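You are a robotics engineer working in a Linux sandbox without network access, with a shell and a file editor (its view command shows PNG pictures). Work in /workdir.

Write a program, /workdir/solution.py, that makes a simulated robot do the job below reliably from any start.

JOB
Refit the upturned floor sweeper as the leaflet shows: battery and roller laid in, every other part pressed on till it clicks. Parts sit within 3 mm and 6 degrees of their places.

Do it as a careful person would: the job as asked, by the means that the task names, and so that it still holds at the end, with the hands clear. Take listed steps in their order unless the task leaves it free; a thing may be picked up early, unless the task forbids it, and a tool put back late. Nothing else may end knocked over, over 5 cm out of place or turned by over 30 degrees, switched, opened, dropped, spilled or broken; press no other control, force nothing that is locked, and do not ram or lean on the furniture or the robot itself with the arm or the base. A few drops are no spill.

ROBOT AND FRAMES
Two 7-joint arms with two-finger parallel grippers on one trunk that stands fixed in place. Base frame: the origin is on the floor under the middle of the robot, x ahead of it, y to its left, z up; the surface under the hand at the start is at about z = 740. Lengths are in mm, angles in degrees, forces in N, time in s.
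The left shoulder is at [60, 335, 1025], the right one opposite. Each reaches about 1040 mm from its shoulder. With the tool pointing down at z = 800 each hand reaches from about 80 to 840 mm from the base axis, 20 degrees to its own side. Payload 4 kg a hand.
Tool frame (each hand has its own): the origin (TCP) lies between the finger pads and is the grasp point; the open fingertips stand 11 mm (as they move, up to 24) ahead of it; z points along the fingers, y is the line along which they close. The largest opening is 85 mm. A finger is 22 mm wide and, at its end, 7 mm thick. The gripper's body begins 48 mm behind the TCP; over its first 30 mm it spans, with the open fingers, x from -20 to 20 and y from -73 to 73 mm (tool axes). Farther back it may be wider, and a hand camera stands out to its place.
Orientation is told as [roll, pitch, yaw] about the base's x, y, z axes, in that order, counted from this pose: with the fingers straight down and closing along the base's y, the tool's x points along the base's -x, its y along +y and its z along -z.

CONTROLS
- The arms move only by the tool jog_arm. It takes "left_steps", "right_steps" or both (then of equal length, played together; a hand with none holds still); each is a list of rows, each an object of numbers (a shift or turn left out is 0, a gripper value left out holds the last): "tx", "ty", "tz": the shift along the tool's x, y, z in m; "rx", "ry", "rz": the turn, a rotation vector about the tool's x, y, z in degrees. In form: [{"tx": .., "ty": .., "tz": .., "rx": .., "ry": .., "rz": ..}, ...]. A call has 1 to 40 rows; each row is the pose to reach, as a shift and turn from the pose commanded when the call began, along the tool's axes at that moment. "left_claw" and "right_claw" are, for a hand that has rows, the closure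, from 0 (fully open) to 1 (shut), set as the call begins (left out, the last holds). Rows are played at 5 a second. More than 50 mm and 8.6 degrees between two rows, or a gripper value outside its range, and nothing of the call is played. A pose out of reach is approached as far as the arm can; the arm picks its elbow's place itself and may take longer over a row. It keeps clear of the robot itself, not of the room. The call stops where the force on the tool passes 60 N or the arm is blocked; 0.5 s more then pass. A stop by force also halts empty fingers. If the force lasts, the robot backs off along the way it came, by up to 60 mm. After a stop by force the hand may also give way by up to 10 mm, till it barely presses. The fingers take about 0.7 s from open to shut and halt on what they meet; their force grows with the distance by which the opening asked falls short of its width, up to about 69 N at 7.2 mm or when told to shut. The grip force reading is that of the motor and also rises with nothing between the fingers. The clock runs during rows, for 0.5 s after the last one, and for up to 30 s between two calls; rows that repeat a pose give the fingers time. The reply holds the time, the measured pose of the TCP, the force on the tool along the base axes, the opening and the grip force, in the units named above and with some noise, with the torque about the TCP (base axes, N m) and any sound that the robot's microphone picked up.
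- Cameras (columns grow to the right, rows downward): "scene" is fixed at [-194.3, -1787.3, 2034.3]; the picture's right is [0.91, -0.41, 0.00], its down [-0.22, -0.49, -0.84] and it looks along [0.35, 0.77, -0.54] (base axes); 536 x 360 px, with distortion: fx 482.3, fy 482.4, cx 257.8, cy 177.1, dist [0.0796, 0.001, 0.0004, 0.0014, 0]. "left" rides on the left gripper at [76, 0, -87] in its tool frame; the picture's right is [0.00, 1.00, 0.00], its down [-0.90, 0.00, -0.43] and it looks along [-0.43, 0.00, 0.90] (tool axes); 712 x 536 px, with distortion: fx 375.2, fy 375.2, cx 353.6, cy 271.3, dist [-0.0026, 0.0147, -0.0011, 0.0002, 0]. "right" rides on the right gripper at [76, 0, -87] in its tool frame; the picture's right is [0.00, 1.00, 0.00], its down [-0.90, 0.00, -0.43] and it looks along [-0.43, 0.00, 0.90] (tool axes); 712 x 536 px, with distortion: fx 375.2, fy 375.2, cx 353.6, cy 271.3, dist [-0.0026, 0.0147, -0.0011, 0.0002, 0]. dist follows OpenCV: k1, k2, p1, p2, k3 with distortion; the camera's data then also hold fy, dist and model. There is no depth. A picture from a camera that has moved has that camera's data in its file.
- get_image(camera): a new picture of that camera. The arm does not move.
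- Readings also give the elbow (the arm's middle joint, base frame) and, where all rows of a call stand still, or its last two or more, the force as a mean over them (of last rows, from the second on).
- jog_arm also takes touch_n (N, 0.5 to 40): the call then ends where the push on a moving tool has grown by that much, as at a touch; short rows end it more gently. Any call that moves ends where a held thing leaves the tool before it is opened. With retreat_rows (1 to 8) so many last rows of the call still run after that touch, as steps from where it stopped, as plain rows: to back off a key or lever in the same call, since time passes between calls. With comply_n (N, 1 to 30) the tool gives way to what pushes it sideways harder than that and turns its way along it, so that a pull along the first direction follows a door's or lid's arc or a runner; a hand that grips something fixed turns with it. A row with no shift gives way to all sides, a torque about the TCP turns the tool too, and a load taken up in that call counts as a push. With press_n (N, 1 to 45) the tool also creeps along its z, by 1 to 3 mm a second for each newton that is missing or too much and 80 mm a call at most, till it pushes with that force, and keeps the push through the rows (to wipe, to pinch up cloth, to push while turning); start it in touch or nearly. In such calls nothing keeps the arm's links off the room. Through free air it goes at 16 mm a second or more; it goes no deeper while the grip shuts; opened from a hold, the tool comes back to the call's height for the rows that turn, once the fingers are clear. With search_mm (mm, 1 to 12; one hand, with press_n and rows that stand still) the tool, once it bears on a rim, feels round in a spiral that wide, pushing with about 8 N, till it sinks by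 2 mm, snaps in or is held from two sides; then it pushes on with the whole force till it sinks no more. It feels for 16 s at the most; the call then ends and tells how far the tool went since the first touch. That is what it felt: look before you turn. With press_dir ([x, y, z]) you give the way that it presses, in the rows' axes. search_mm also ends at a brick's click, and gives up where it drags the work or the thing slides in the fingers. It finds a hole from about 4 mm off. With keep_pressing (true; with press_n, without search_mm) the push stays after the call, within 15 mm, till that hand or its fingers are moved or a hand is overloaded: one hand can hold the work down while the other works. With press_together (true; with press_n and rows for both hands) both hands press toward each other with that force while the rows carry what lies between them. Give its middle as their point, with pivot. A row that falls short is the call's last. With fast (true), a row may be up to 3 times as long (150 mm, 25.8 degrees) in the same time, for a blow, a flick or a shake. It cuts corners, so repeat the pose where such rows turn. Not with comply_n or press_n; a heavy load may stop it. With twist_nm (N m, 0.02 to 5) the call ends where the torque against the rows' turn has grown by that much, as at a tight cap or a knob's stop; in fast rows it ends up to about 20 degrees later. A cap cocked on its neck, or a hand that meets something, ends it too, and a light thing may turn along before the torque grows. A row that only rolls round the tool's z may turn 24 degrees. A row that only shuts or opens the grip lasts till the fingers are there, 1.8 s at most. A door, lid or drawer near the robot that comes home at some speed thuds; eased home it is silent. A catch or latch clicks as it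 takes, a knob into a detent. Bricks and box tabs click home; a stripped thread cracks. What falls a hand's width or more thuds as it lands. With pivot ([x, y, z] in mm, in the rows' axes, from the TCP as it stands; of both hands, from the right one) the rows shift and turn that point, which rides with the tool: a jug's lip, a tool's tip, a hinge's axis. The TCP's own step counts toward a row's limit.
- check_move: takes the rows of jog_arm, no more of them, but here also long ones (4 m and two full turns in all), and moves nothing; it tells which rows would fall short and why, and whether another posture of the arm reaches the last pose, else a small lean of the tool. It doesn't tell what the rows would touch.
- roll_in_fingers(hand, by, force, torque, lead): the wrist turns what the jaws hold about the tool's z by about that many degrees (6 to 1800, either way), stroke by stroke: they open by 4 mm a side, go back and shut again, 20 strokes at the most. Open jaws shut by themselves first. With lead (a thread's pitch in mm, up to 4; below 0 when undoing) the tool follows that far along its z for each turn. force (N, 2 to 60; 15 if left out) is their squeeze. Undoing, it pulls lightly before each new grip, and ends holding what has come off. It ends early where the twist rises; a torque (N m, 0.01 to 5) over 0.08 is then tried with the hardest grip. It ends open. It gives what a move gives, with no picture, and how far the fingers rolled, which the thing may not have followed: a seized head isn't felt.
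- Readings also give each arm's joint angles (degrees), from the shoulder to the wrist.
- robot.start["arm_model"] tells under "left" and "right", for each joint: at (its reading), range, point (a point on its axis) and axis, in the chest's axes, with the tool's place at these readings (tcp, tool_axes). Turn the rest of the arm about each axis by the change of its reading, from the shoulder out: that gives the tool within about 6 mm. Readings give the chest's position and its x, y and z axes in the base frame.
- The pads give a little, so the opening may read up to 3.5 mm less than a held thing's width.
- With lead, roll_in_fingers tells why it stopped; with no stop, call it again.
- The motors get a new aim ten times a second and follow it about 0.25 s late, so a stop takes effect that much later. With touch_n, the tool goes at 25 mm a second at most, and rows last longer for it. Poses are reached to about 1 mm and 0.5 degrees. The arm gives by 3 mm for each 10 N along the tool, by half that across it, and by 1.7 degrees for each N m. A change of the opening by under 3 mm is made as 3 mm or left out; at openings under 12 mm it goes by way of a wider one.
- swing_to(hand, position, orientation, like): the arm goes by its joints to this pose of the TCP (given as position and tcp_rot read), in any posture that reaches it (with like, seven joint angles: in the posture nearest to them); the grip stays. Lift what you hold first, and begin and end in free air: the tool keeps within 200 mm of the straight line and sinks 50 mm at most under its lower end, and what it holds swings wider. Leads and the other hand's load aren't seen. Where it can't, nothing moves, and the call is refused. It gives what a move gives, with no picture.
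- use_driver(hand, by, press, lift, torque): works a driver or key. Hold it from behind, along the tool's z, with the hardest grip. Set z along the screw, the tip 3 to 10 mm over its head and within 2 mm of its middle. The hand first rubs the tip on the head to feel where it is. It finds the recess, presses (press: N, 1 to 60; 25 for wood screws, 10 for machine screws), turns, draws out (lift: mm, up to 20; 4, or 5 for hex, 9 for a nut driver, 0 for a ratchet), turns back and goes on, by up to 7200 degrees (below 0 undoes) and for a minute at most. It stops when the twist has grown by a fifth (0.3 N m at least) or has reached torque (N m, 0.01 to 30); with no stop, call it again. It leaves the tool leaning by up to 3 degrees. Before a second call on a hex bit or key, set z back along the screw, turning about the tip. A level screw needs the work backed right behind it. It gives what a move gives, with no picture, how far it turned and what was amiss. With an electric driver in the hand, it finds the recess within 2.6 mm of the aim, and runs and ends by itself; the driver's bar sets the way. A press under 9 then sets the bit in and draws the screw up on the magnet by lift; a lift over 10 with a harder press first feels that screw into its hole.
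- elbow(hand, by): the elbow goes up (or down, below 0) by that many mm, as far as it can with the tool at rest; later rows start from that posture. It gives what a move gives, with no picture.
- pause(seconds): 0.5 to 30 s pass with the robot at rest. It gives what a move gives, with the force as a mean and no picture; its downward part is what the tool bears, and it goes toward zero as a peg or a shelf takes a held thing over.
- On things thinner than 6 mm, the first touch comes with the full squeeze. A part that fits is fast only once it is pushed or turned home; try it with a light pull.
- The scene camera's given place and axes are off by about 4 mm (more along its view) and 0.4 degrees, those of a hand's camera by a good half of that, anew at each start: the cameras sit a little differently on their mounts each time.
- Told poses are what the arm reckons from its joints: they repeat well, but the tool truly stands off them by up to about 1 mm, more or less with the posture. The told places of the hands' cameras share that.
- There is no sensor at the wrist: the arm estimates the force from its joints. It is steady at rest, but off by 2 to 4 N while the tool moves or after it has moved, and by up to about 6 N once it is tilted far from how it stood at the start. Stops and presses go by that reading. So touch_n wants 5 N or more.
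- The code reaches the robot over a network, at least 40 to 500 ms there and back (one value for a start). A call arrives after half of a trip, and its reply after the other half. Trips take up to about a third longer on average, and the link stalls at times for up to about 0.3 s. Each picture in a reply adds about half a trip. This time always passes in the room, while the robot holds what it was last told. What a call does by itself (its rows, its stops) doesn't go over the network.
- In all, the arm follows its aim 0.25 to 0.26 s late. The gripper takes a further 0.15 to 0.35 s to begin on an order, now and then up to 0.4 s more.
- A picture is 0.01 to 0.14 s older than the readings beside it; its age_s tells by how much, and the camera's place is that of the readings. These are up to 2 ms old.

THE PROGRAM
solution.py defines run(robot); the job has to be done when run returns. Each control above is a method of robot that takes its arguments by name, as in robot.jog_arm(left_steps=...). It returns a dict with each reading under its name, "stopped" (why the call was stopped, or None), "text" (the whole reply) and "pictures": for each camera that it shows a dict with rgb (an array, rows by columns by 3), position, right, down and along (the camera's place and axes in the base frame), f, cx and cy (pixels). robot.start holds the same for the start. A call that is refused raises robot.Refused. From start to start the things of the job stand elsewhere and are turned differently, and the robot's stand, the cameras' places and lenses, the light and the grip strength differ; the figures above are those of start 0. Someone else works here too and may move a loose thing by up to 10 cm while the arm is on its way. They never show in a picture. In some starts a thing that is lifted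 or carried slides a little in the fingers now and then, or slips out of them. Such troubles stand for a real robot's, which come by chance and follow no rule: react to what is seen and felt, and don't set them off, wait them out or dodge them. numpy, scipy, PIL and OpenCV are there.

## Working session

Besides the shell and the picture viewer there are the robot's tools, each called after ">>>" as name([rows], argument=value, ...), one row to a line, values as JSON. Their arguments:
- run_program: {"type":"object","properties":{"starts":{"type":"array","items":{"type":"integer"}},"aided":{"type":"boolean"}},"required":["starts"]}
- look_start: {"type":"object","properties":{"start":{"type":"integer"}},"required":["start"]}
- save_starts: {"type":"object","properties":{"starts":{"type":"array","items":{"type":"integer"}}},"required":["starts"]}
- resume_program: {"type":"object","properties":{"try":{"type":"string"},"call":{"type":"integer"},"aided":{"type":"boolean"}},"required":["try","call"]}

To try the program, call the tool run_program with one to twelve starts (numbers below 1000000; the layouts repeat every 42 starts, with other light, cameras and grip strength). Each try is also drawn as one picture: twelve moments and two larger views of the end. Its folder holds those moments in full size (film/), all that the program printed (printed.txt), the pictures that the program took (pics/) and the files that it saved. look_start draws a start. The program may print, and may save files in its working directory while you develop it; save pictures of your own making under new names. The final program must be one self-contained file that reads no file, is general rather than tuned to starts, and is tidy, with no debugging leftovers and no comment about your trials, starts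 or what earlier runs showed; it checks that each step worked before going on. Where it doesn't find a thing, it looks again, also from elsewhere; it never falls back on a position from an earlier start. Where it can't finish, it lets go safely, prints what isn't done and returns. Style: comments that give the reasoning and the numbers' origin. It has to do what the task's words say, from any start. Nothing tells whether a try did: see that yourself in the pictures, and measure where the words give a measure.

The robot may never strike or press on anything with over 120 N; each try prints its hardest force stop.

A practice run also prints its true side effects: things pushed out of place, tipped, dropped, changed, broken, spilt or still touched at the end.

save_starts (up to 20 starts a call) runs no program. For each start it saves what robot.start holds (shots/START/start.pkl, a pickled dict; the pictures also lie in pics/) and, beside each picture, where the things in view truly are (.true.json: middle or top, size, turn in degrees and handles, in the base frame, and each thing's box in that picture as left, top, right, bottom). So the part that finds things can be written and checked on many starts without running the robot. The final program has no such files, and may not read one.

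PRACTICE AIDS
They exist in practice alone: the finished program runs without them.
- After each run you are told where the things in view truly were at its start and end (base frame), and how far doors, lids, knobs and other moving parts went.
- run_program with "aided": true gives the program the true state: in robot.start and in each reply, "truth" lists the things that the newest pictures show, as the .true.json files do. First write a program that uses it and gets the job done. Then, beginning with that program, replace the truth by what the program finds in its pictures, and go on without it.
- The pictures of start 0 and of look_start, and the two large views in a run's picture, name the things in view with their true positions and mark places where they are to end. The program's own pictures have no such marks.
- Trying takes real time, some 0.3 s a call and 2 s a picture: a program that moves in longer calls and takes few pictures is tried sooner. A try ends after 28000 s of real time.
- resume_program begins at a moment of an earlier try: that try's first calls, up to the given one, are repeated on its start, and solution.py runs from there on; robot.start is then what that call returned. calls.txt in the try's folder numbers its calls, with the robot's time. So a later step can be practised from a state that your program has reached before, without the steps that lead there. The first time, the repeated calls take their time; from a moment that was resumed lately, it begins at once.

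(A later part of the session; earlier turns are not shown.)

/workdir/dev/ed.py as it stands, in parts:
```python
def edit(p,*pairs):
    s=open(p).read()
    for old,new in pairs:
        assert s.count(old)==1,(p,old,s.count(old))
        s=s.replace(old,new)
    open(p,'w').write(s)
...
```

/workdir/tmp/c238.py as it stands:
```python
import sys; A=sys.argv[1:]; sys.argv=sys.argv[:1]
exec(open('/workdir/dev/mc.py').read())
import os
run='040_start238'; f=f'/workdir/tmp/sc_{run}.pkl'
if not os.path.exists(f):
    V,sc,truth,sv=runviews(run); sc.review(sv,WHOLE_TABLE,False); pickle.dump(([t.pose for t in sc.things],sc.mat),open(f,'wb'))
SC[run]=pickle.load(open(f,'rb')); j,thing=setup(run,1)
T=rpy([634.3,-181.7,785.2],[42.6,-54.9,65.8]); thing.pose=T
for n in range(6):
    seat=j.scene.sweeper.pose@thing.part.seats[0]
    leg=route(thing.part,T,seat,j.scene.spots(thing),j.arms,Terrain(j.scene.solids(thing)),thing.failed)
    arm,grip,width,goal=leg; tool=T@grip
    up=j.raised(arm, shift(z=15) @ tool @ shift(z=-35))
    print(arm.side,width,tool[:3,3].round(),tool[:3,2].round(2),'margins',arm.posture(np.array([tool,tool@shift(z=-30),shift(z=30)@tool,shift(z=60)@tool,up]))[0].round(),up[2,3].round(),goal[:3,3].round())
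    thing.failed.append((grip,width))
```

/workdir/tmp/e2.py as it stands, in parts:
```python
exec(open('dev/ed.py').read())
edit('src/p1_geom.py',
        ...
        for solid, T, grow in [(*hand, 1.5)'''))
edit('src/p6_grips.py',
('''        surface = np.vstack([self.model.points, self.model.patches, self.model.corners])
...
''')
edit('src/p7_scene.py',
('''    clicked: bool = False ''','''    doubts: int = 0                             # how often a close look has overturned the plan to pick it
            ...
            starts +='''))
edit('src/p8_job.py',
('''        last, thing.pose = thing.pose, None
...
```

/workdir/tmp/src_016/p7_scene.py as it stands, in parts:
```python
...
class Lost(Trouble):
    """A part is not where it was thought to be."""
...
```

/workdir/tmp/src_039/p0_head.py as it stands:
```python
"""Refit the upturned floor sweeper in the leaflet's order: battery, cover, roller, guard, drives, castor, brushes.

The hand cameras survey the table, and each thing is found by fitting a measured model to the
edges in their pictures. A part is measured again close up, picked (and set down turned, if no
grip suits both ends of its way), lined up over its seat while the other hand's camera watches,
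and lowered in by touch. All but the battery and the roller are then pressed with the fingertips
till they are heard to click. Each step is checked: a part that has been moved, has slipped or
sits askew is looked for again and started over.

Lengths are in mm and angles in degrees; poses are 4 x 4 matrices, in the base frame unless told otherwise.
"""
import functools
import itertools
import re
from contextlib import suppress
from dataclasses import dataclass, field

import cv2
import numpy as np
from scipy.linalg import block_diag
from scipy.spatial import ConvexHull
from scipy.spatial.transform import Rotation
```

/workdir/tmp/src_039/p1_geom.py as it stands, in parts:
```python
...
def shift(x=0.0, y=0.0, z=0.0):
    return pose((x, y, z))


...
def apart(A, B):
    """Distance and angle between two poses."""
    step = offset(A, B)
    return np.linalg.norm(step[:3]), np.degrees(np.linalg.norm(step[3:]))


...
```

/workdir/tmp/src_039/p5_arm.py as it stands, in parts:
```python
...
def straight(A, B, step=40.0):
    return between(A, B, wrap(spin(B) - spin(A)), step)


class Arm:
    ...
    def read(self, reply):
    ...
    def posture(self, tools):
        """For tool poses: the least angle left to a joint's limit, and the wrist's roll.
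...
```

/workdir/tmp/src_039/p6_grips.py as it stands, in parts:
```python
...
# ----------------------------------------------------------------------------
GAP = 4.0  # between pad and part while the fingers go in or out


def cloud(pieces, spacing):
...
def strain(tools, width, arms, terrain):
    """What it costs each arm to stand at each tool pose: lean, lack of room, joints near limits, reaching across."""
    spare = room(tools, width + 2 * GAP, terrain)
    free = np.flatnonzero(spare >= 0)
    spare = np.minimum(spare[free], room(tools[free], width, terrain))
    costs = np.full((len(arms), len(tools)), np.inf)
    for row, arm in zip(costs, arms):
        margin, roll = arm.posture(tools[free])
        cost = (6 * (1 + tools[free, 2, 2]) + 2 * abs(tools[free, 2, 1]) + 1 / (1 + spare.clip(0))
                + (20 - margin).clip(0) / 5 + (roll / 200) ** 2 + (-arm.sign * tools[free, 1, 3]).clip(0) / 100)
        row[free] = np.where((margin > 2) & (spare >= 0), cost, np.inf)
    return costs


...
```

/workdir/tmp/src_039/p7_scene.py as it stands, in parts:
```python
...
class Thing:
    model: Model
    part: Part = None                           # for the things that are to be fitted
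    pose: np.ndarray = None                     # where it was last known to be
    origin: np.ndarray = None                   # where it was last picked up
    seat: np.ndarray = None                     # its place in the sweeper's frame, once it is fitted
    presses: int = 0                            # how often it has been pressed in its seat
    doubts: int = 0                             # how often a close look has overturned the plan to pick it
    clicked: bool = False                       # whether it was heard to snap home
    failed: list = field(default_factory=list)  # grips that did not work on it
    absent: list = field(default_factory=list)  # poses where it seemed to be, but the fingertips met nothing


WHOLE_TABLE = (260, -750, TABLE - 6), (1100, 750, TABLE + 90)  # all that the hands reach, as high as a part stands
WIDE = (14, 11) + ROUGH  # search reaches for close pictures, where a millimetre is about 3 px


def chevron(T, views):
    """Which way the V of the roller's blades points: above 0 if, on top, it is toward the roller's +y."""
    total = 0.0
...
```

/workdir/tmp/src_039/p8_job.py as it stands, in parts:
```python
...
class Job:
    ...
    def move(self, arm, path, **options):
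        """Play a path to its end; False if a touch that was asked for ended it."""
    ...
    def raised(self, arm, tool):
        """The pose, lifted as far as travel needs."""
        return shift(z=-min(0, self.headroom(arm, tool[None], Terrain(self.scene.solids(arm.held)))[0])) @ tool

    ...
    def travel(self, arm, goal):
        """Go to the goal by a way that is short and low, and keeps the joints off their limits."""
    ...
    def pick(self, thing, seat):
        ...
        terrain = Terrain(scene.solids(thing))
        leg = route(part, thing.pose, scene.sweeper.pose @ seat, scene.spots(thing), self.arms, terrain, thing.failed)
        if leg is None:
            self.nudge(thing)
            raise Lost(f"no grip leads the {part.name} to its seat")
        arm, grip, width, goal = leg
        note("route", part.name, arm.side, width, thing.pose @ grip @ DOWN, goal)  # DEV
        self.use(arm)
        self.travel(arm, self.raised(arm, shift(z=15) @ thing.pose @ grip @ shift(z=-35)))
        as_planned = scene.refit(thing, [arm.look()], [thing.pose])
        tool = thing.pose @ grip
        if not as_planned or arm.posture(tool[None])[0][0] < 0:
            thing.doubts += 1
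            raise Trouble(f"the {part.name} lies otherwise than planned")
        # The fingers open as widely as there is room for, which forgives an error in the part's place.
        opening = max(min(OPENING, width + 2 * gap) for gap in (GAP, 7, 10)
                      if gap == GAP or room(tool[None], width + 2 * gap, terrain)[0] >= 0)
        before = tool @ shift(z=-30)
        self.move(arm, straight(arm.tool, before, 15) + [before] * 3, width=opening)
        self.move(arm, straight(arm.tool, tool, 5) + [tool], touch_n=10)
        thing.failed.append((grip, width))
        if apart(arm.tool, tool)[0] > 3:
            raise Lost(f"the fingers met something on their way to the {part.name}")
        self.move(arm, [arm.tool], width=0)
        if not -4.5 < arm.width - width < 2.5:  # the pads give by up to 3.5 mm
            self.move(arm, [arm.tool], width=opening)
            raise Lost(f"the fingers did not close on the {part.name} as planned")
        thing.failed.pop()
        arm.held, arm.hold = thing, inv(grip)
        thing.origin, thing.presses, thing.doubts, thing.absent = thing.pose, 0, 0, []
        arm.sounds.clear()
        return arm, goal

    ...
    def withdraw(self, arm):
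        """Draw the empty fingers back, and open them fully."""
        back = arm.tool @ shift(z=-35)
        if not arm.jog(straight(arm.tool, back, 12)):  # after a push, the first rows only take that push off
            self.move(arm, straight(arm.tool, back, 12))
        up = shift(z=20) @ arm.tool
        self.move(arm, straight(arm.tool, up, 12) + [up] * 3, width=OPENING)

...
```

```bash
cd /workdir && python - <<'E'
exec(open('dev/ed.py').read())
edit('src/p6_grips.py',
("""        margin, roll = arm.posture(tools[free])
        cost =""","""        margin, roll = arm.posture(tools[free])
        margin = np.minimum(margin, arm.posture(tools[free] @ shift(z=-APPROACH))[0] + 3)
        cost ="""),
("""GAP = 4.0  # between pad and part while the fingers go in or out
""","""GAP = 4.0        # between pad and part while the fingers go in or out
APPROACH = 35.0  # how far they go in and out along their axis: nearly a finger's length
"""))
edit('src/p0_head.py',("from contextlib import suppress","from contextlib import contextmanager, suppress"))
edit('src/p7_scene.py',
("""but the fingertips met nothing
""","""but the fingertips met nothing

    @contextmanager
    def trying(self, grip, width):
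        \"\"\"Any trouble within counts against this grip, so that the next plan is another one.\"\"\"
        self.failed.append((grip, width))
        yield
        self.failed.pop()
"""))
edit('src/p8_job.py',
("""        self.travel(arm, self.raised(arm, shift(z=15) @ thing.pose @ grip @ shift(z=-35)))
""","""        with thing.trying(grip, width):
            self.travel(arm, self.raised(arm, shift(z=15) @ thing.pose @ grip @ shift(z=-APPROACH)))
"""),
("""        self.move(arm, straight(arm.tool, before, 15) + [before] * 3, width=opening)
        self.move(arm, straight(arm.tool, tool, 5) + [tool], touch_n=10)
        thing.failed.append((grip, width))
        if apart(arm.tool, tool)[0] > 3:
            raise Lost(f"the fingers met something on their way to the {part.name}")
        self.move(arm, [arm.tool], width=0)
        if not -4.5 < arm.width - width < 2.5:  # the pads give by up to 3.5 mm
            self.move(arm, [arm.tool], width=opening)
            raise Lost(f"the fingers did not close on the {part.name} as planned")
        thing.failed.pop()
""","""        with thing.trying(grip, width):
            self.move(arm, straight(arm.tool, before, 15) + [before] * 3, width=opening)
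            self.move(arm, straight(arm.tool, tool, 5) + [tool], touch_n=10)
            if apart(arm.tool, tool)[0] > 3:
                raise Lost(f"the fingers met something on their way to the {part.name}")
            self.move(arm, [arm.tool], width=0)
            if not -4.5 < arm.width - width < 2.5:  # the pads give by up to 3.5 mm
                self.move(arm, [arm.tool], width=opening)
                raise Lost(f"the fingers did not close on the {part.name} as planned")
"""),
("back = arm.tool @ shift(z=-35)","back = arm.tool @ shift(z=-APPROACH)"))
E
dev/build.sh && OMP_NUM_THREADS=1 python tmp/c238.py 2>&1 | tail -6; cat src/p1*.py src/p2*.py
```

```text
2129 solution.py
right 38.0 [ 641. -207.  800.] [ 0.13  0.82 -0.56] margins [53. 56. 54. 56. 57.] 834.0 [629. -24. 810.]
right 38.0 [ 641. -207.  800.] [ 0.13  0.82 -0.56] margins [53. 56. 54. 56. 57.] 834.0 [629. -24. 810.]
right 38.0 [ 635. -208.  802.] [ 0.37  0.73 -0.57] margins [35. 36. 35. 36. 37.] 837.0 [629. -24. 810.]
right 38.0 [ 641. -207.  800.] [ 0.13  0.82 -0.56] margins [53. 56. 54. 56. 57.] 834.0 [629. -24. 810.]
right 38.0 [ 640. -210.  801.] [-0.13  0.85 -0.51] margins [41. 37. 40. 38. 36.] 834.0 [629. -24. 810.]
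right 38.0 [ 635. -208.  802.] [ 0.37  0.73 -0.57] margins [35. 36. 35. 36. 37.] 837.0 [629. -24. 810.]

# ----------------------------------------------------------------------------
# Geometry: poses, convex solids, and models that can be fitted to pictures.
# ----------------------------------------------------------------------------
X, Y, Z = np.eye(3)
DOWN = np.diag([-1.0, 1.0, -1.0, 1.0])  # the tool at roll = pitch = yaw = 0
RANDOM = np.random.default_rng(0)  # for sampling surfaces and for the search's guesses


def unit(v):
    v = np.asarray(v, float)
    return v / np.maximum(np.linalg.norm(v, axis=-1, keepdims=True), 1e-12)


def pose(position=(0, 0, 0), rotation=np.eye(3)):
    T = np.eye(4)
    T[:3, :3], T[:3, 3] = rotation, position
    return T


def shift(x=0.0, y=0.0, z=0.0):
    return pose((x, y, z))


def turn(axis, degrees):
    return pose(rotation=cv2.Rodrigues(unit(axis) * np.radians(degrees))[0])


def inv(T):
    return pose(-T[:3, :3].T @ T[:3, 3], T[:3, :3].T)


def apply(T, points):
    return points @ T[:3, :3].T + T[:3, 3]


def nudged(T, step):
    """T moved by step[:3] and turned about its own origin by step[3:] (radians)."""
    return pose(T[:3, 3] + step[:3], cv2.Rodrigues(np.array(step[3:], float))[0] @ T[:3, :3])


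def offset(A, B):
    """The step that takes A to B, in the form that nudged() takes."""
    return np.r_[B[:3, 3] - A[:3, 3], Rotation.from_matrix(B[:3, :3] @ A[:3, :3].T).as_rotvec()]


def apart(A, B):
    """Distance and angle between two poses."""
    step = offset(A, B)
    return np.linalg.norm(step[:3]), np.degrees(np.linalg.norm(step[3:]))


def angle(a, b):
    return np.degrees(np.arccos(np.clip(unit(a) @ unit(b), -1, 1)))


def heading(v):
    return np.degrees(np.arctan2(v[1], v[0]))


def wrap(degrees):
    return (degrees + 180) % 360 - 180


def swing(a, b):
    """The shortest turn that takes direction a to direction b."""
    axis = np.cross(a, b)
    if np.linalg.norm(axis) < 1e-9:
        axis = np.cross(a, X if abs(unit(a)[0]) < 0.9 else Y)
    return turn(axis, angle(a, b))


def box(x, y, z, foot=0.0, head=0.0):
    """Corners of a box. x and y are half sizes or ranges; foot and head are its chamfers."""
    (x0, x1), (y0, y1) = ((-v, v) if np.isscalar(v) else v for v in (x, y))
    levels = ((z[0], foot), (z[0] + foot, 0), (z[1] - head, 0), (z[1], head))
    return np.array([(a, b, h) for h, c in levels for a in (x0 + c, x1 - c) for b in (y0 + c, y1 - c)])


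def lathe(profile, sides=32):
    """Corners of a body turned about z from (radius, height) pairs."""
    a = np.arange(sides) * 2 * np.pi / sides
    return np.array([(r * np.cos(t), r * np.sin(t), h) for r, h in profile for t in a])


def circle(x, y, radius):
    return lathe([(radius, 0)], int(np.clip(2.5 * radius, 16, 180))) + (x, y, 0)


def rectangle(x, y, half_x, half_y):
    return np.array([(x + a * half_x, y + b * half_y, 0) for a, b in ((-1, -1), (1, -1), (1, 1), (-1, 1))])


def along_edge(a, b, spacing):
    n = max(1, round(np.linalg.norm(b - a) / spacing))
    return a + (b - a) * ((np.arange(n) + 0.5) / n)[:, None], (b - a) / n


class Solid:
    """A union of convex pieces, each given by its corners."""

    def __init__(self, pieces):
        self.hulls = [ConvexHull(corners) for corners in pieces]
        planes = [np.unique(h.equations.round(5), axis=0) for h in self.hulls]
        self.first = np.cumsum([0] + [len(p) for p in planes[:-1]])
        self.normals, self.offsets = np.vstack(planes)[:, :3], np.vstack(planes)[:, 3]
        self.corners = np.vstack([h.points[h.vertices] for h in self.hulls])

    def piece_distances(self, points):
        return np.maximum.reduceat(points @ self.normals.T + self.offsets, self.first, axis=1)

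    def distance(self, points):
        """Signed distance; off a corner it errs on the near side."""
        return self.piece_distances(points).min(1)

    def hides(self, points, eye, grow=-0.2):
        """Which of the points' sight lines to the eye pass through the solid."""
        near = points @ self.normals.T + (self.offsets - grow)
        far = self.normals @ eye + (self.offsets - grow)
        cut = near / np.where(near == far, 1e-9, near - far)
        enter = np.where(near > 0, np.where(far > 0, 2.0, cut), 0.0)
        leave = np.where((near <= 0) & (far > 0), cut, 1.0)
        return (np.maximum.reduceat(enter, self.first, axis=1)
                < np.minimum.reduceat(leave, self.first, axis=1)).any(1)


class Model(Solid):
    """A solid with coloured pieces and the edges that a camera can see on it.

    Twins are the turns that leave its shape as it is. Lines are closed outlines drawn on its top.
    A peg is the length under its origin that can stand in a hole. Its edges are sampled as points
    with a step along the edge, its faces as patches with a normal and a colour. A piece with no
    colour is a tuft of bristles: it shows in pictures, but gives way to whatever it meets.
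    """

    def __init__(self, pieces, twins, lines=(), peg=0.0, spacing=3.0, edges=True):
        super().__init__([corners for _, corners in pieces])
        self.twins, self.peg = twins, peg
        self.colours = sorted({colour for colour, _ in pieces if colour})
        self.middle = apply(np.mean(twins, 0), (self.corners.min(0) + self.corners.max(0)) / 2)
        self.radius = np.linalg.norm(self.corners - self.middle, axis=1).max()
        firm = Solid([corners for colour, corners in pieces if colour])
        self.corners = firm.corners
        samples, patches = [], []
        for index, ((colour, _), hull) in enumerate(zip(pieces, self.hulls)):
            normals = hull.equations[:, :3]
            for face, corners in enumerate(hull.simplices):
                for k, other in enumerate(hull.neighbors[face]):
                    if edges and other > face and normals[face] @ normals[other] < 0.9999:
                        points, step = along_edge(*hull.points[np.delete(corners, k)], spacing)
                        samples += [(p, step, normals[face], normals[other], index) for p in points]
            triangles = hull.points[hull.simplices]
            area = np.linalg.norm(np.cross(*(triangles[:, 1:] - triangles[:, :1]).swapaxes(0, 1)), axis=1) / 2
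            for face in RANDOM.choice(len(area), int(area.sum() / spacing ** 2 / 2) + 1, p=area / area.sum()):
                patches.append((RANDOM.dirichlet([1, 1, 1]) @ triangles[face], normals[face], colour))
        for line in lines:
            for a, b in zip(line, np.roll(line, -1, 0)):
                points, step = along_edge(a, b, spacing)
                samples += [(p, step, Z, Z, -1) for p in points]
        points, steps, side_a, side_b, owner = map(np.array, zip(*samples))
        # A bend of over 50 degrees shows as a line; a gentler one only as an outline.
        sharp = (np.einsum("ij,ij->i", side_a, side_b) < 0.64) | (owner < 0)
        # No edge shows where it is buried in another piece or where a face runs on flush past it.
        buried, flush = True, False
        for a, b in ((side_a, side_b), (side_b, side_a)):
            onward = unit(b - a * np.einsum("ij,ij->i", a, b)[:, None])
            buried &= self.distance(points - 0.3 * onward + 0.3 * a) < 0
            flush |= ((self.distance(points + 0.6 * onward - 0.1 * a) < 0)
                      & (self.distance(points + 0.6 * onward + 0.1 * a) > 0) & sharp)
        keep = (owner < 0) | ~(buried | flush)
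        self.points, self.steps, self.sharp = points[keep], steps[keep], sharp[keep]
        self.side_a, self.side_b = side_a[keep], side_b[keep]
        points, normals, colours = map(np.array, zip(*patches))
        keep = (self.distance(points + 0.3 * normals) > 0.1) & (colours != "")
        self.patches, self.patch_normals, self.patch_colours = points[keep], normals[keep], colours[keep]
        self.surface = np.vstack([self.points[firm.distance(self.points) < 0.1], self.patches, self.corners])

    def seen_edges(self, eye):
        """Indices of the edge samples that show from the eye (in the model's frame)."""
        sight = eye - self.points
        a, b = (np.einsum("ij,ij->i", side, sight) > 0 for side in (self.side_a, self.side_b))
        index = np.flatnonzero((a != b) | (a & self.sharp))
        return index[~self.hides(self.points[index], eye)]

    def seen_patches(self, eye):
        sight = unit(eye - self.patches)
        index = np.flatnonzero(np.einsum("ij,ij->i", self.patch_normals, sight) > 0.3)
        return index[~self.hides(self.patches[index], eye)]


# ----------------------------------------------------------------------------
# The things of the job, as measured in close pictures from several sides.
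# ----------------------------------------------------------------------------
def rounded_slab(x, half_y, z, radius):
    """Corners of a slab that spans the range x, with its upright edges rounded."""
    arc = np.radians(np.arange(0, 91, 30))
    return np.array([(end + sx * radius * (np.cos(a) - 1), sy * (half_y + radius * (np.sin(a) - 1)), h)
                     for end, sx in zip(x, (-1, 1)) for sy in (-1, 1) for a in arc for h in z])


def stem(radius, length):
    return lathe([(radius, 0), (radius, 3 - length), (radius - 1.4, -length)], 16)


def tuft(k):
    """The two pieces of a side brush's k-th arm, which rises by 7 degrees."""
    T = turn(Z, 90 + 120 * k) @ shift(z=5.5) @ turn(Y, 83)
    return [("teal", apply(T, lathe([(2, 11), (2, 25.5)], 12))),
            ("", apply(T, lathe([(1.3, 25.5), (4, 46)], 12) * (0.5, 1, 1)))]


def wedge(ridge):
    """The room that the standing leaflet takes up, with its top edge at y = ridge."""
    return np.array([(x, y, z) for x in (-210, 210) for y, z in ((-99, 0), (96, 0), (ridge, 262))])


def turns(count, axis=Z):
    return [turn(axis, 360 * k / count) for k in range(count)]


ALONG_X = turn(Y, 90)
AXLE = shift(z=33) @ ALONG_X  # of a drive unit's wheel

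BATTERY = Model([("blue", box(36, 19, (0, 26), 2.5)), ("white", box(15, 4, (26, 35.5)))], turns(2))
COVER = Model([("grey", box(36, 19, (-6, 0), 2.0)), ("grey", box(43, 25, (0, 3), 0.8, 0.8)),
               ("grey", box(19, 5.7, (2, 12.8), head=0.8))], turns(2), peg=6)
ROLLER = Model([("orange", apply(ALONG_X, lathe([(16.7, -69), (16.7, 69)], 24))),
                ("grey", box((69, 79), 14, (-8, 8))), ("grey", box((-79, -69), 14, (-8, 8)))],
               [a @ b for a in turns(2) for b in turns(2, X)])
GUARD = Model([("teal", apply(T, corners)) for T in turns(2) for corners in (
    box(71, (18.5, 28.5), (0, 9)),
    np.vstack([rounded_slab((75, 85), 28.5, (0, 9), 4), box((71, 75), 28.5, (0, 9))]),
    stem(3, 7) + (55, 24.5, 0))], turns(2), peg=7)
DRIVE = Model([("grey", box(21, 43, (0, 35), 3.0)),
               ("grey", apply(AXLE, lathe([(26, -9.5), (28, -7.5), (28, 7.5), (26, 9.5)]))),
               ("grey", apply(AXLE, lathe([(18.5, -10), (18.5, 10)])))], turns(2))
CASTOR = Model([("grey", lathe([(17, 0), (17, 11.5)])),
                ("white", lathe([(13 * np.cos(a), 11 + 13 * np.sin(a))
                                 for a in np.radians([0, 18, 36, 54, 71, 88])], 20)),
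                ("grey", stem(4, 14))], turns(24), [circle(0, 0, 13.1) + 11.5 * Z], peg=14, spacing=2.0)
BRUSH = Model([("teal", lathe([(12.7, 0), (12.7, 12)])), ("grey", stem(4, 10))] + tuft(0) + tuft(1) + tuft(2),
              turns(3), peg=10, spacing=2.0)

# The sweeper's frame lies in the middle of its upturned floor, with y toward the castor.
SWEEPER_RADIUS, SWEEPER_HEIGHT = 150.0, 70.0
TROUGH = np.array([(sx * x, -14 + sx * y, 0) for sx in (1, -1)
                   for x, y in ((70.5, -20), (70.5, -14.5), (79.5, -14.5), (79.5, 14.5), (70.5, 14.5), (70.5, 20))])
WELLS = [(rectangle(0, 60, 36.5, 19.5), 42), (rectangle(0, -14, 79.5, 14.5), 16), (rectangle(0, -14, 70.5, 20), 29),
         (rectangle(113, 0, 21.5, 43.5), 35), (rectangle(-113, 0, 21.5, 43.5), 35)]  # outline, depth


class Sweeper(Model):
    hollows = Solid([np.vstack([outline + 3 * Z, outline - depth * Z]) for outline, depth in WELLS])

    def hides(self, points, eye, grow=-0.2):
        """What lies in a well shows through its mouth."""
        mouth = points + (eye - points) * (points[:, 2:] / (points[:, 2:] - eye[2])).clip(0)
        shows = (self.hollows.distance(points) < 1) & (self.hollows.distance(mouth) < 0.3)
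        return super().hides(points, eye, grow) & ~shows


SWEEPER = Sweeper(
    [("white", lathe([(SWEEPER_RADIUS, 0), (SWEEPER_RADIUS, -SWEEPER_HEIGHT)], 48))], turns(1),
    [circle(0, 0, SWEEPER_RADIUS), circle(0, 121, 4.5), rectangle(0, 60, 36.5, 19.5), TROUGH,
     rectangle(0, -92, 52, 27.5), circle(55, 10.5, 3.5), circle(-55, -38.5, 3.5)]
    + [line for s in (-1, 1) for line in (
        rectangle(113 * s, 0, 21.5, 43.5), rectangle(42 * s, 120, 9, 6), rectangle(122 * s, 66, 4, 7),
        circle(90 * s, 88, 11), circle(90 * s, 88, 7.5), circle(90 * s, 88, 4.5),
        circle(60 * s, 45, 3), circle(122 * s, -60, 3), circle(85 * s, -100, 3))],
    spacing=4.0, edges=False)
BOARD = Model([("wood", rounded_slab((-100, 100), 145, (0, 18), 10))], turns(2), spacing=8.0)
LEAFLET = Model([("white", wedge(44))], turns(1), spacing=8.0)  # a page that leans back on a leg
TABLE = 740.0  # the stated height of the work surface


# ----------------------------------------------------------------------------
# The hand, in the tool's frame, measured with the other hand's camera.
# ----------------------------------------------------------------------------
OPENING = 85.0  # the stated largest opening


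def fingertip(width):
    """How far the fingertips stand ahead of the TCP.

    The fingers swing on 57.5 mm links, which gives the stated 11 mm (open) to 24 mm (shut).
    """
    return np.sqrt(57.5 ** 2 - (width / 2 - 5.5) ** 2) - 33.0


def finger_pieces(width):
    """Each finger's pad (22 mm wide and 7 thick, as stated), the pad's holder and its three links."""
    w, tip = width / 2, fingertip(width)
    knuckle = np.array([(58 + 6 * w / 42.5, -64 - 23 * w / 42.5)])  # the outer link's upper end

    def link(half_x, ends, thick):
        return np.array([(x, y + dy, z + dz) for x in (-half_x, half_x) for y, z in ends
                         for dy in (-thick, thick) for dz in (-thick, thick)])

    one = [box(11, (w, w + 7), (tip - 38, tip)),
           box(8, (w + 7, w + 13), (tip - 38, tip - 6)),
           link(14, [(w + 7, tip - 45), (w + 23, tip - 50)], 7),
           link(14, [(w + 23, tip - 50), knuckle[0]], 7),
           link(19, [(w + 8, tip - 47), (13, -80)], 6)]
    return [corners * (1, side, 1) for side in (1, -1) for corners in one]


HAND_PIECES = [np.vstack([box(20, 22, (-100, -48)), box(20, 42, (-100, -80))]),  # palm
               lathe([(39, -100), (39, -240)], 12),                              # gripper body and wrist
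               box((-57, -33), 19, (-125, -82)),                                 # box on its back
               np.vstack([box((62, 97), 15, (-118, -84)), box((35, 40), 8, (-130, -115))]),  # hand camera
               box((35, 80), 48, (-176, -134)),                                  # the wrist's own camera
               lathe([(52, -240), (52, -355)], 12)]


@functools.cache
def hand_solid(width, pieces=len(HAND_PIECES)):
    return Solid(finger_pieces(width) + HAND_PIECES[:pieces])
```

```bash
cd /workdir && cat src/p3*.py
```

```text
# ----------------------------------------------------------------------------
# Pictures, and fitting a model's edges to them.
# ----------------------------------------------------------------------------
# Shades of each colour, measured on the things under varied light and glare: the means, then
# the spreads, of log(red / green), log(blue / green) and log(brightness / white).
SHADES = {
    "blue": [(-0.14, 0.17, -0.22, 0.08, 0.06, 0.20), (-0.46, 0.34, -0.50, 0.10, 0.05, 0.25)],
    "teal": [(-0.46, -0.01, -0.30, 0.15, 0.03, 0.20), (-0.42, -0.07, -0.65, 0.15, 0.06, 0.30)],
    "orange": [(0.40, -0.67, -0.40, 0.05, 0.11, 0.14), (0.51, -0.87, -0.70, 0.06, 0.10, 0.25)],
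    "grey": [(0.00, 0.00, -0.70, 0.025, 0.025, 0.32), (0.07, -0.09, -1.30, 0.06, 0.07, 0.40)],
    "white": [(0.00, 0.00, 0.00, 0.025, 0.025, 0.10), (0.01, -0.01, -0.15, 0.03, 0.03, 0.14)],
    "wood": [(0.11, -0.19, -0.11, 0.025, 0.04, 0.12), (0.16, -0.30, -0.45, 0.035, 0.06, 0.30)],
    "mat": [(-0.08, -0.10, -0.52, 0.025, 0.028, 0.16), (-0.08, -0.14, -1.00, 0.05, 0.05, 0.45)],
}
COLOURS = list(SHADES)


def colour_chances(rgb, white):
    """For each pixel, the chance of each of COLOURS."""
    rgb = rgb / white + 0.02
    features = np.log([rgb[..., 0] / rgb[..., 1], rgb[..., 2] / rgb[..., 1], rgb.mean(-1)])
    likely = [sum((1 + sum(((f - m) / s) ** 2 for f, m, s in zip(features, shade[:3], shade[3:])) / 6) ** -4.5
                  / float(np.prod(shade[3:])) for shade in shades) for shades in SHADES.values()]  # Student's t
    return np.stack(likely, -1) / (sum(likely) + 0.1)[..., None]


def slopes_of(rgb):
    """Slopes of brightness and two colour differences, and the brightness to judge them by."""
    mix = np.float32([[0.33, 0.34, 0.33], [1.1, -1.1, 0], [0.45, 0.45, -0.9]])
    image = cv2.transform(cv2.GaussianBlur(rgb, (0, 0), 0.8), mix)
    return (np.dstack([cv2.Sobel(image, cv2.CV_32F, *d, scale=0.125) for d in ((1, 0), (0, 1))]),
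            cv2.GaussianBlur(image[..., 0], (0, 0), 2.0).clip(0, 0.9) + 0.1)


def packed(image, kind):
    """An image of values up to 1 as whole numbers, which take less memory."""
    return (image * np.iinfo(kind).max).round().astype(kind)


def sample(image, pixels):
    """The values of a packed image at the pixels."""
    grid = pixels.reshape(len(pixels), -1, 2).astype(np.float32)
    values = cv2.remap(image, grid, None, cv2.INTER_LINEAR, borderMode=cv2.BORDER_REPLICATE)
    return values.reshape(pixels.shape[:-1] + image.shape[2:]) / np.float32(np.iinfo(image.dtype).max)


def told_pose(picture):
    axes = np.array([picture["right"], picture["down"], picture["along"]]).T
    return pose(picture["position"], Rotation.from_matrix(axes).as_matrix())


class Camera:
    """What is learnt about one hand camera: its place on the hand and its colour cast."""

    def __init__(self, picture, tool):
        # Its told place and the tool's reading differ steadily by about 1 mm. The hand is
        # steered by the reading, so pictures are placed by it too, through the stated mount.
        self.bias = shift(*apply(tool, np.array([75.8, 0, -87])) - picture["position"])
        self.mount = inv(tool) @ self.bias @ told_pose(picture)
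        self.error = np.eye(4)
        self.accord = np.eye(4)  # moves its pictures of the whole table to agree with the other hand's
        self.white = np.ones(3, np.float32)

    def balance(self, views, floor=None):
        """Take the sweeper's floor for white: at the given points, or else the brightest broad area."""
        for view in views:
            view.plan = None
        if floor is None:
            pixels = np.vstack([view.rgb[::6, ::6].reshape(-1, 3) for view in views]) / np.float32(255)
            band = 93, 98  # percentiles of brightness: the very brightest is glare
        else:
            pixels = np.vstack([sample(view.rgb, view.pixels(floor))[view.sees(floor)] for view in views])
            band = 50, 85  # the darker half holds the wells and the shadows
        if len(pixels):
            low, high = np.percentile(pixels.min(1), band)
            self.white = np.median(pixels[(pixels.min(1) >= low) & (pixels.min(1) <= high)], axis=0)


class View:
    """One picture, with the pose of the hand that took it and what blocks its sight."""

    def __init__(self, picture, camera, width):
        self.camera, self.told = camera, camera.bias @ told_pose(picture)
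        self.tool = self.told @ inv(camera.mount)
        self.focal = np.array([picture["f"], picture.get("fy", picture["f"])])
        self.centre = np.array([picture["cx"], picture["cy"]])
        self.lens = np.array(picture.get("dist", np.zeros(5)), float)
        self.hands = [(hand_solid(round(width), 1), self.tool)]
        self.rgb = np.ascontiguousarray(picture["rgb"], np.uint8)
        self.size = np.array(self.rgb.shape[1::-1])
        slopes, brightness = slopes_of(self.rgb / np.float32(255))
        self.slopes, self.brightness = packed(slopes, np.int16), packed(brightness, np.uint8)
        # Most of a picture is plain, so the median slope measures the grain.
        self.grain = float(np.median(np.linalg.norm(slopes[::3, ::3, :3], axis=2)))
        self.plan = None  # its features as seen from straight above, once they are needed

    @property
    def frame(self):
        return self.told @ self.camera.error

    def move(self, T):
        """Correct the picture's place."""
        self.told, self.tool = T @ self.told, T @ self.tool
        self.hands[0] = self.hands[0][0], self.tool

    def project(self, points):
        """Pixels of points given in the camera's frame."""
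        x, y = (points[:, :2] / np.maximum(points[:, 2:], 1.0)).clip(-1.5, 1.5).T
        k1, k2, p1, p2, k3 = self.lens
        r = x * x + y * y
        bulge = 1 + r * (k1 + r * (k2 + r * k3))
        return np.c_[x * bulge + 2 * p1 * x * y + p2 * (r + 2 * x * x),
                     y * bulge + 2 * p2 * x * y + p1 * (r + 2 * y * y)] * self.focal + self.centre

    def pixels(self, points):
        return self.project(apply(inv(self.frame), points))

    def sees(self, points, blockers=()):
        """Which points lie in the picture with no finger, table or other thing before them."""
        pixels, eye = self.pixels(points), self.frame[:3, 3]
        seen = ((pixels > 4) & (pixels < self.size - 5)).all(1) & ((points - eye) @ self.frame[:3, 2] > 20)
        seen &= points[:, 2] > TABLE - 4
        for solid, T, grow in [(*hand, 1.5) for hand in self.hands] + [(*b, 0.5) for b in blockers]:
            back = inv(T)
            seen[seen] = ~solid.hides(apply(back, points[seen]), apply(back, eye), grow)
        return seen


class Outline:
    """The edge samples of a model that one view shows, and where the picture has them."""

    def __init__(self, model, T, view, blockers):
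        index = model.seen_edges(apply(inv(T), view.frame[:3, 3]))
        index = index[view.sees(apply(T, model.points[index]), blockers)]
        self.view, self.index = view, index
        self.points, self.steps = model.points[index], model.steps[index]

    def match(self, T, reach):
        """Look across each sample, up to `reach` pixels, for an edge that runs its way."""
        view = self.view
        local = inv(view.frame) @ T
        middle = view.project(apply(local, self.points))
        along = view.project(apply(local, self.points + self.steps)) - middle
        self.length = np.minimum(np.linalg.norm(along, axis=1), 8.0)
        along = unit(along)
        self.across = along[:, ::-1] * (1, -1)
        stride = 0.5 if reach < 4 else 1.0
        offsets = np.arange(-np.ceil(reach) - stride, np.ceil(reach) + 1.5 * stride, stride)
        line = middle[:, None] + offsets[:, None] * self.across[:, None]
        slopes = sum(sample(view.slopes, line + k * 0.3 * (self.length[:, None] * along)[:, None])
                     for k in (-1, 0, 1)) / 3
        over, lengthwise = (np.linalg.norm(slopes[..., :3] * d[:, None, :1] + slopes[..., 3:] * d[:, None, 1:], axis=2)
                            for d in (self.across, along))
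        contrast = (over - lengthwise - 1.2 * view.grain).clip(0)[:, 1:-1] / sample(view.brightness, line)[:, 1:-1]
        peak = (over[:, 1:-1] > over[:, :-2]) & (over[:, 1:-1] >= over[:, 2:])
        strength = peak * contrast / (contrast + 0.012)  # saturates, so that grey on grey counts too
        best = (strength * np.exp(-(offsets[1:-1] / reach) ** 2)).argmax(1)
        rows = np.arange(len(best))
        before, at, after = (over[rows, best + k] for k in range(3))
        self.gap = offsets[best + 1] + stride * (0.5 * (before - after) / (before - 2 * at + after - 1e-9)).clip(-1, 1)
        self.strength = strength[rows, best]
        self.found = middle + self.gap[:, None] * self.across

    def equations(self, T, scale):
        """Residuals, their weights, and their slopes by the model's and the camera's pose."""
        frame = self.view.frame
        world = apply(T, self.points)
        local = apply(inv(frame), world)
        residual = np.einsum("ij,ij->i", self.found - self.view.project(local), self.across)
        slope = np.c_[self.across, -np.einsum("ij,ij->i", self.across, local[:, :2] / local[:, 2:])]
        slope *= self.view.focal[0] / local[:, 2:]
        in_world = slope @ frame[:3, :3].T
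        # Neighbouring samples err alike: 25 px of edge count as one measurement good to 0.4 px.
        weight = self.strength ** 2 * self.length / 25 / 0.4 ** 2 / (1 + (residual / scale) ** 2) ** 2
        return (residual, weight, np.c_[in_world, np.cross(world - T[:3, 3], in_world)],
                -np.c_[slope, np.cross(local, slope)])


def outlines(model, T, views, blockers):
    return [o for o in (Outline(model, T, view, blockers) for view in views) if len(o.index) > 3]


def stiffness(*sigmas):
    """A prior's weights from its spreads in x, y, z (mm) and about them (degrees)."""
    return np.diag(1 / (np.array(sigmas, float) * np.r_[1, 1, 1, np.radians([1, 1, 1])]) ** 2)


FLAT = stiffness(10, 10, 0.1, 0.05, 0.05, 10)  # for a thing that lies flat on the ground
ROUGH, FINE = (9, 7, 5, 4, 3, 2.5, 2), (3, 2.5, 2, 2)  # search reaches in px, round by round


def fit(model, T, views, prior, reaches=ROUGH, blockers=()):
    """Move the model from T onto the views' edges; the prior holds it back."""
    anchor = T
    for count, reach in enumerate(reaches):
        if count % 2 == 0:
            seen = outlines(model, T, views, blockers)
        for outline in seen:
            outline.match(T, reach)
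        for _ in range(2):
            H, g = prior.copy(), prior @ offset(T, anchor)
            for outline in seen:
                residual, weight, J, _ = outline.equations(T, 0.6 * reach)
                H += J.T @ (J * weight[:, None])
                g += J.T @ (residual * weight)
            T = nudged(T, np.linalg.solve(H, g))
    return T


def edge_support(model, T, views, blockers=()):
    """The share of the visible edge length that the pictures confirm, and that length in px."""
    confirmed = total = 0.0
    for outline in outlines(model, T, views, blockers):
        outline.match(T, 2.5)
        confirmed += outline.length @ (outline.strength * np.exp(-0.5 * (outline.gap / 1.1) ** 2))
        total += outline.length.sum()
    return confirmed / (total + 20), total


def colour_support(model, T, views, blockers=()):
    """How well the model's visible surface has its own colours in the pictures, from 0 to 1."""
    chances = [0.0]
    for view in views:
        index = model.seen_patches(apply(inv(T), view.frame[:3, 3]))[::3]
        index = index[view.sees(apply(T, model.patches[index]), blockers)]
        if len(index):
            seen = colour_chances(sample(view.rgb, view.pixels(apply(T, model.patches[index]))), view.camera.white)
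            chances += [row[COLOURS.index(colour)] for row, colour in zip(seen, model.patch_colours[index])]
    return np.mean(chances)


def calibrate(model, T, views, prior):
    """Fit a model's pose and a camera's error on its mount together, from that camera's views."""
    camera, anchor = views[0].camera, T
    prior = block_diag(prior, stiffness(2.5, 2.5, 2.5, 0.3, 0.3, 0.3))  # the stated size of that error
    for reach in ROUGH + FINE:
        seen = outlines(model, T, views, ())
        for outline in seen:
            outline.match(T, reach)
        for _ in range(2):
            H, g = prior.copy(), prior @ np.r_[offset(T, anchor), offset(camera.error, np.eye(4))]
            for outline in seen:
                residual, weight, *slopes = outline.equations(T, 0.6 * reach)
                J = np.hstack(slopes)
                H += J.T @ (J * weight[:, None])
                g += J.T @ (residual * weight)
            steps = np.linalg.solve(H, g)
            T, camera.error = nudged(T, steps[:6]), camera.error @ nudged(np.eye(4), steps[6:])
    return T
```

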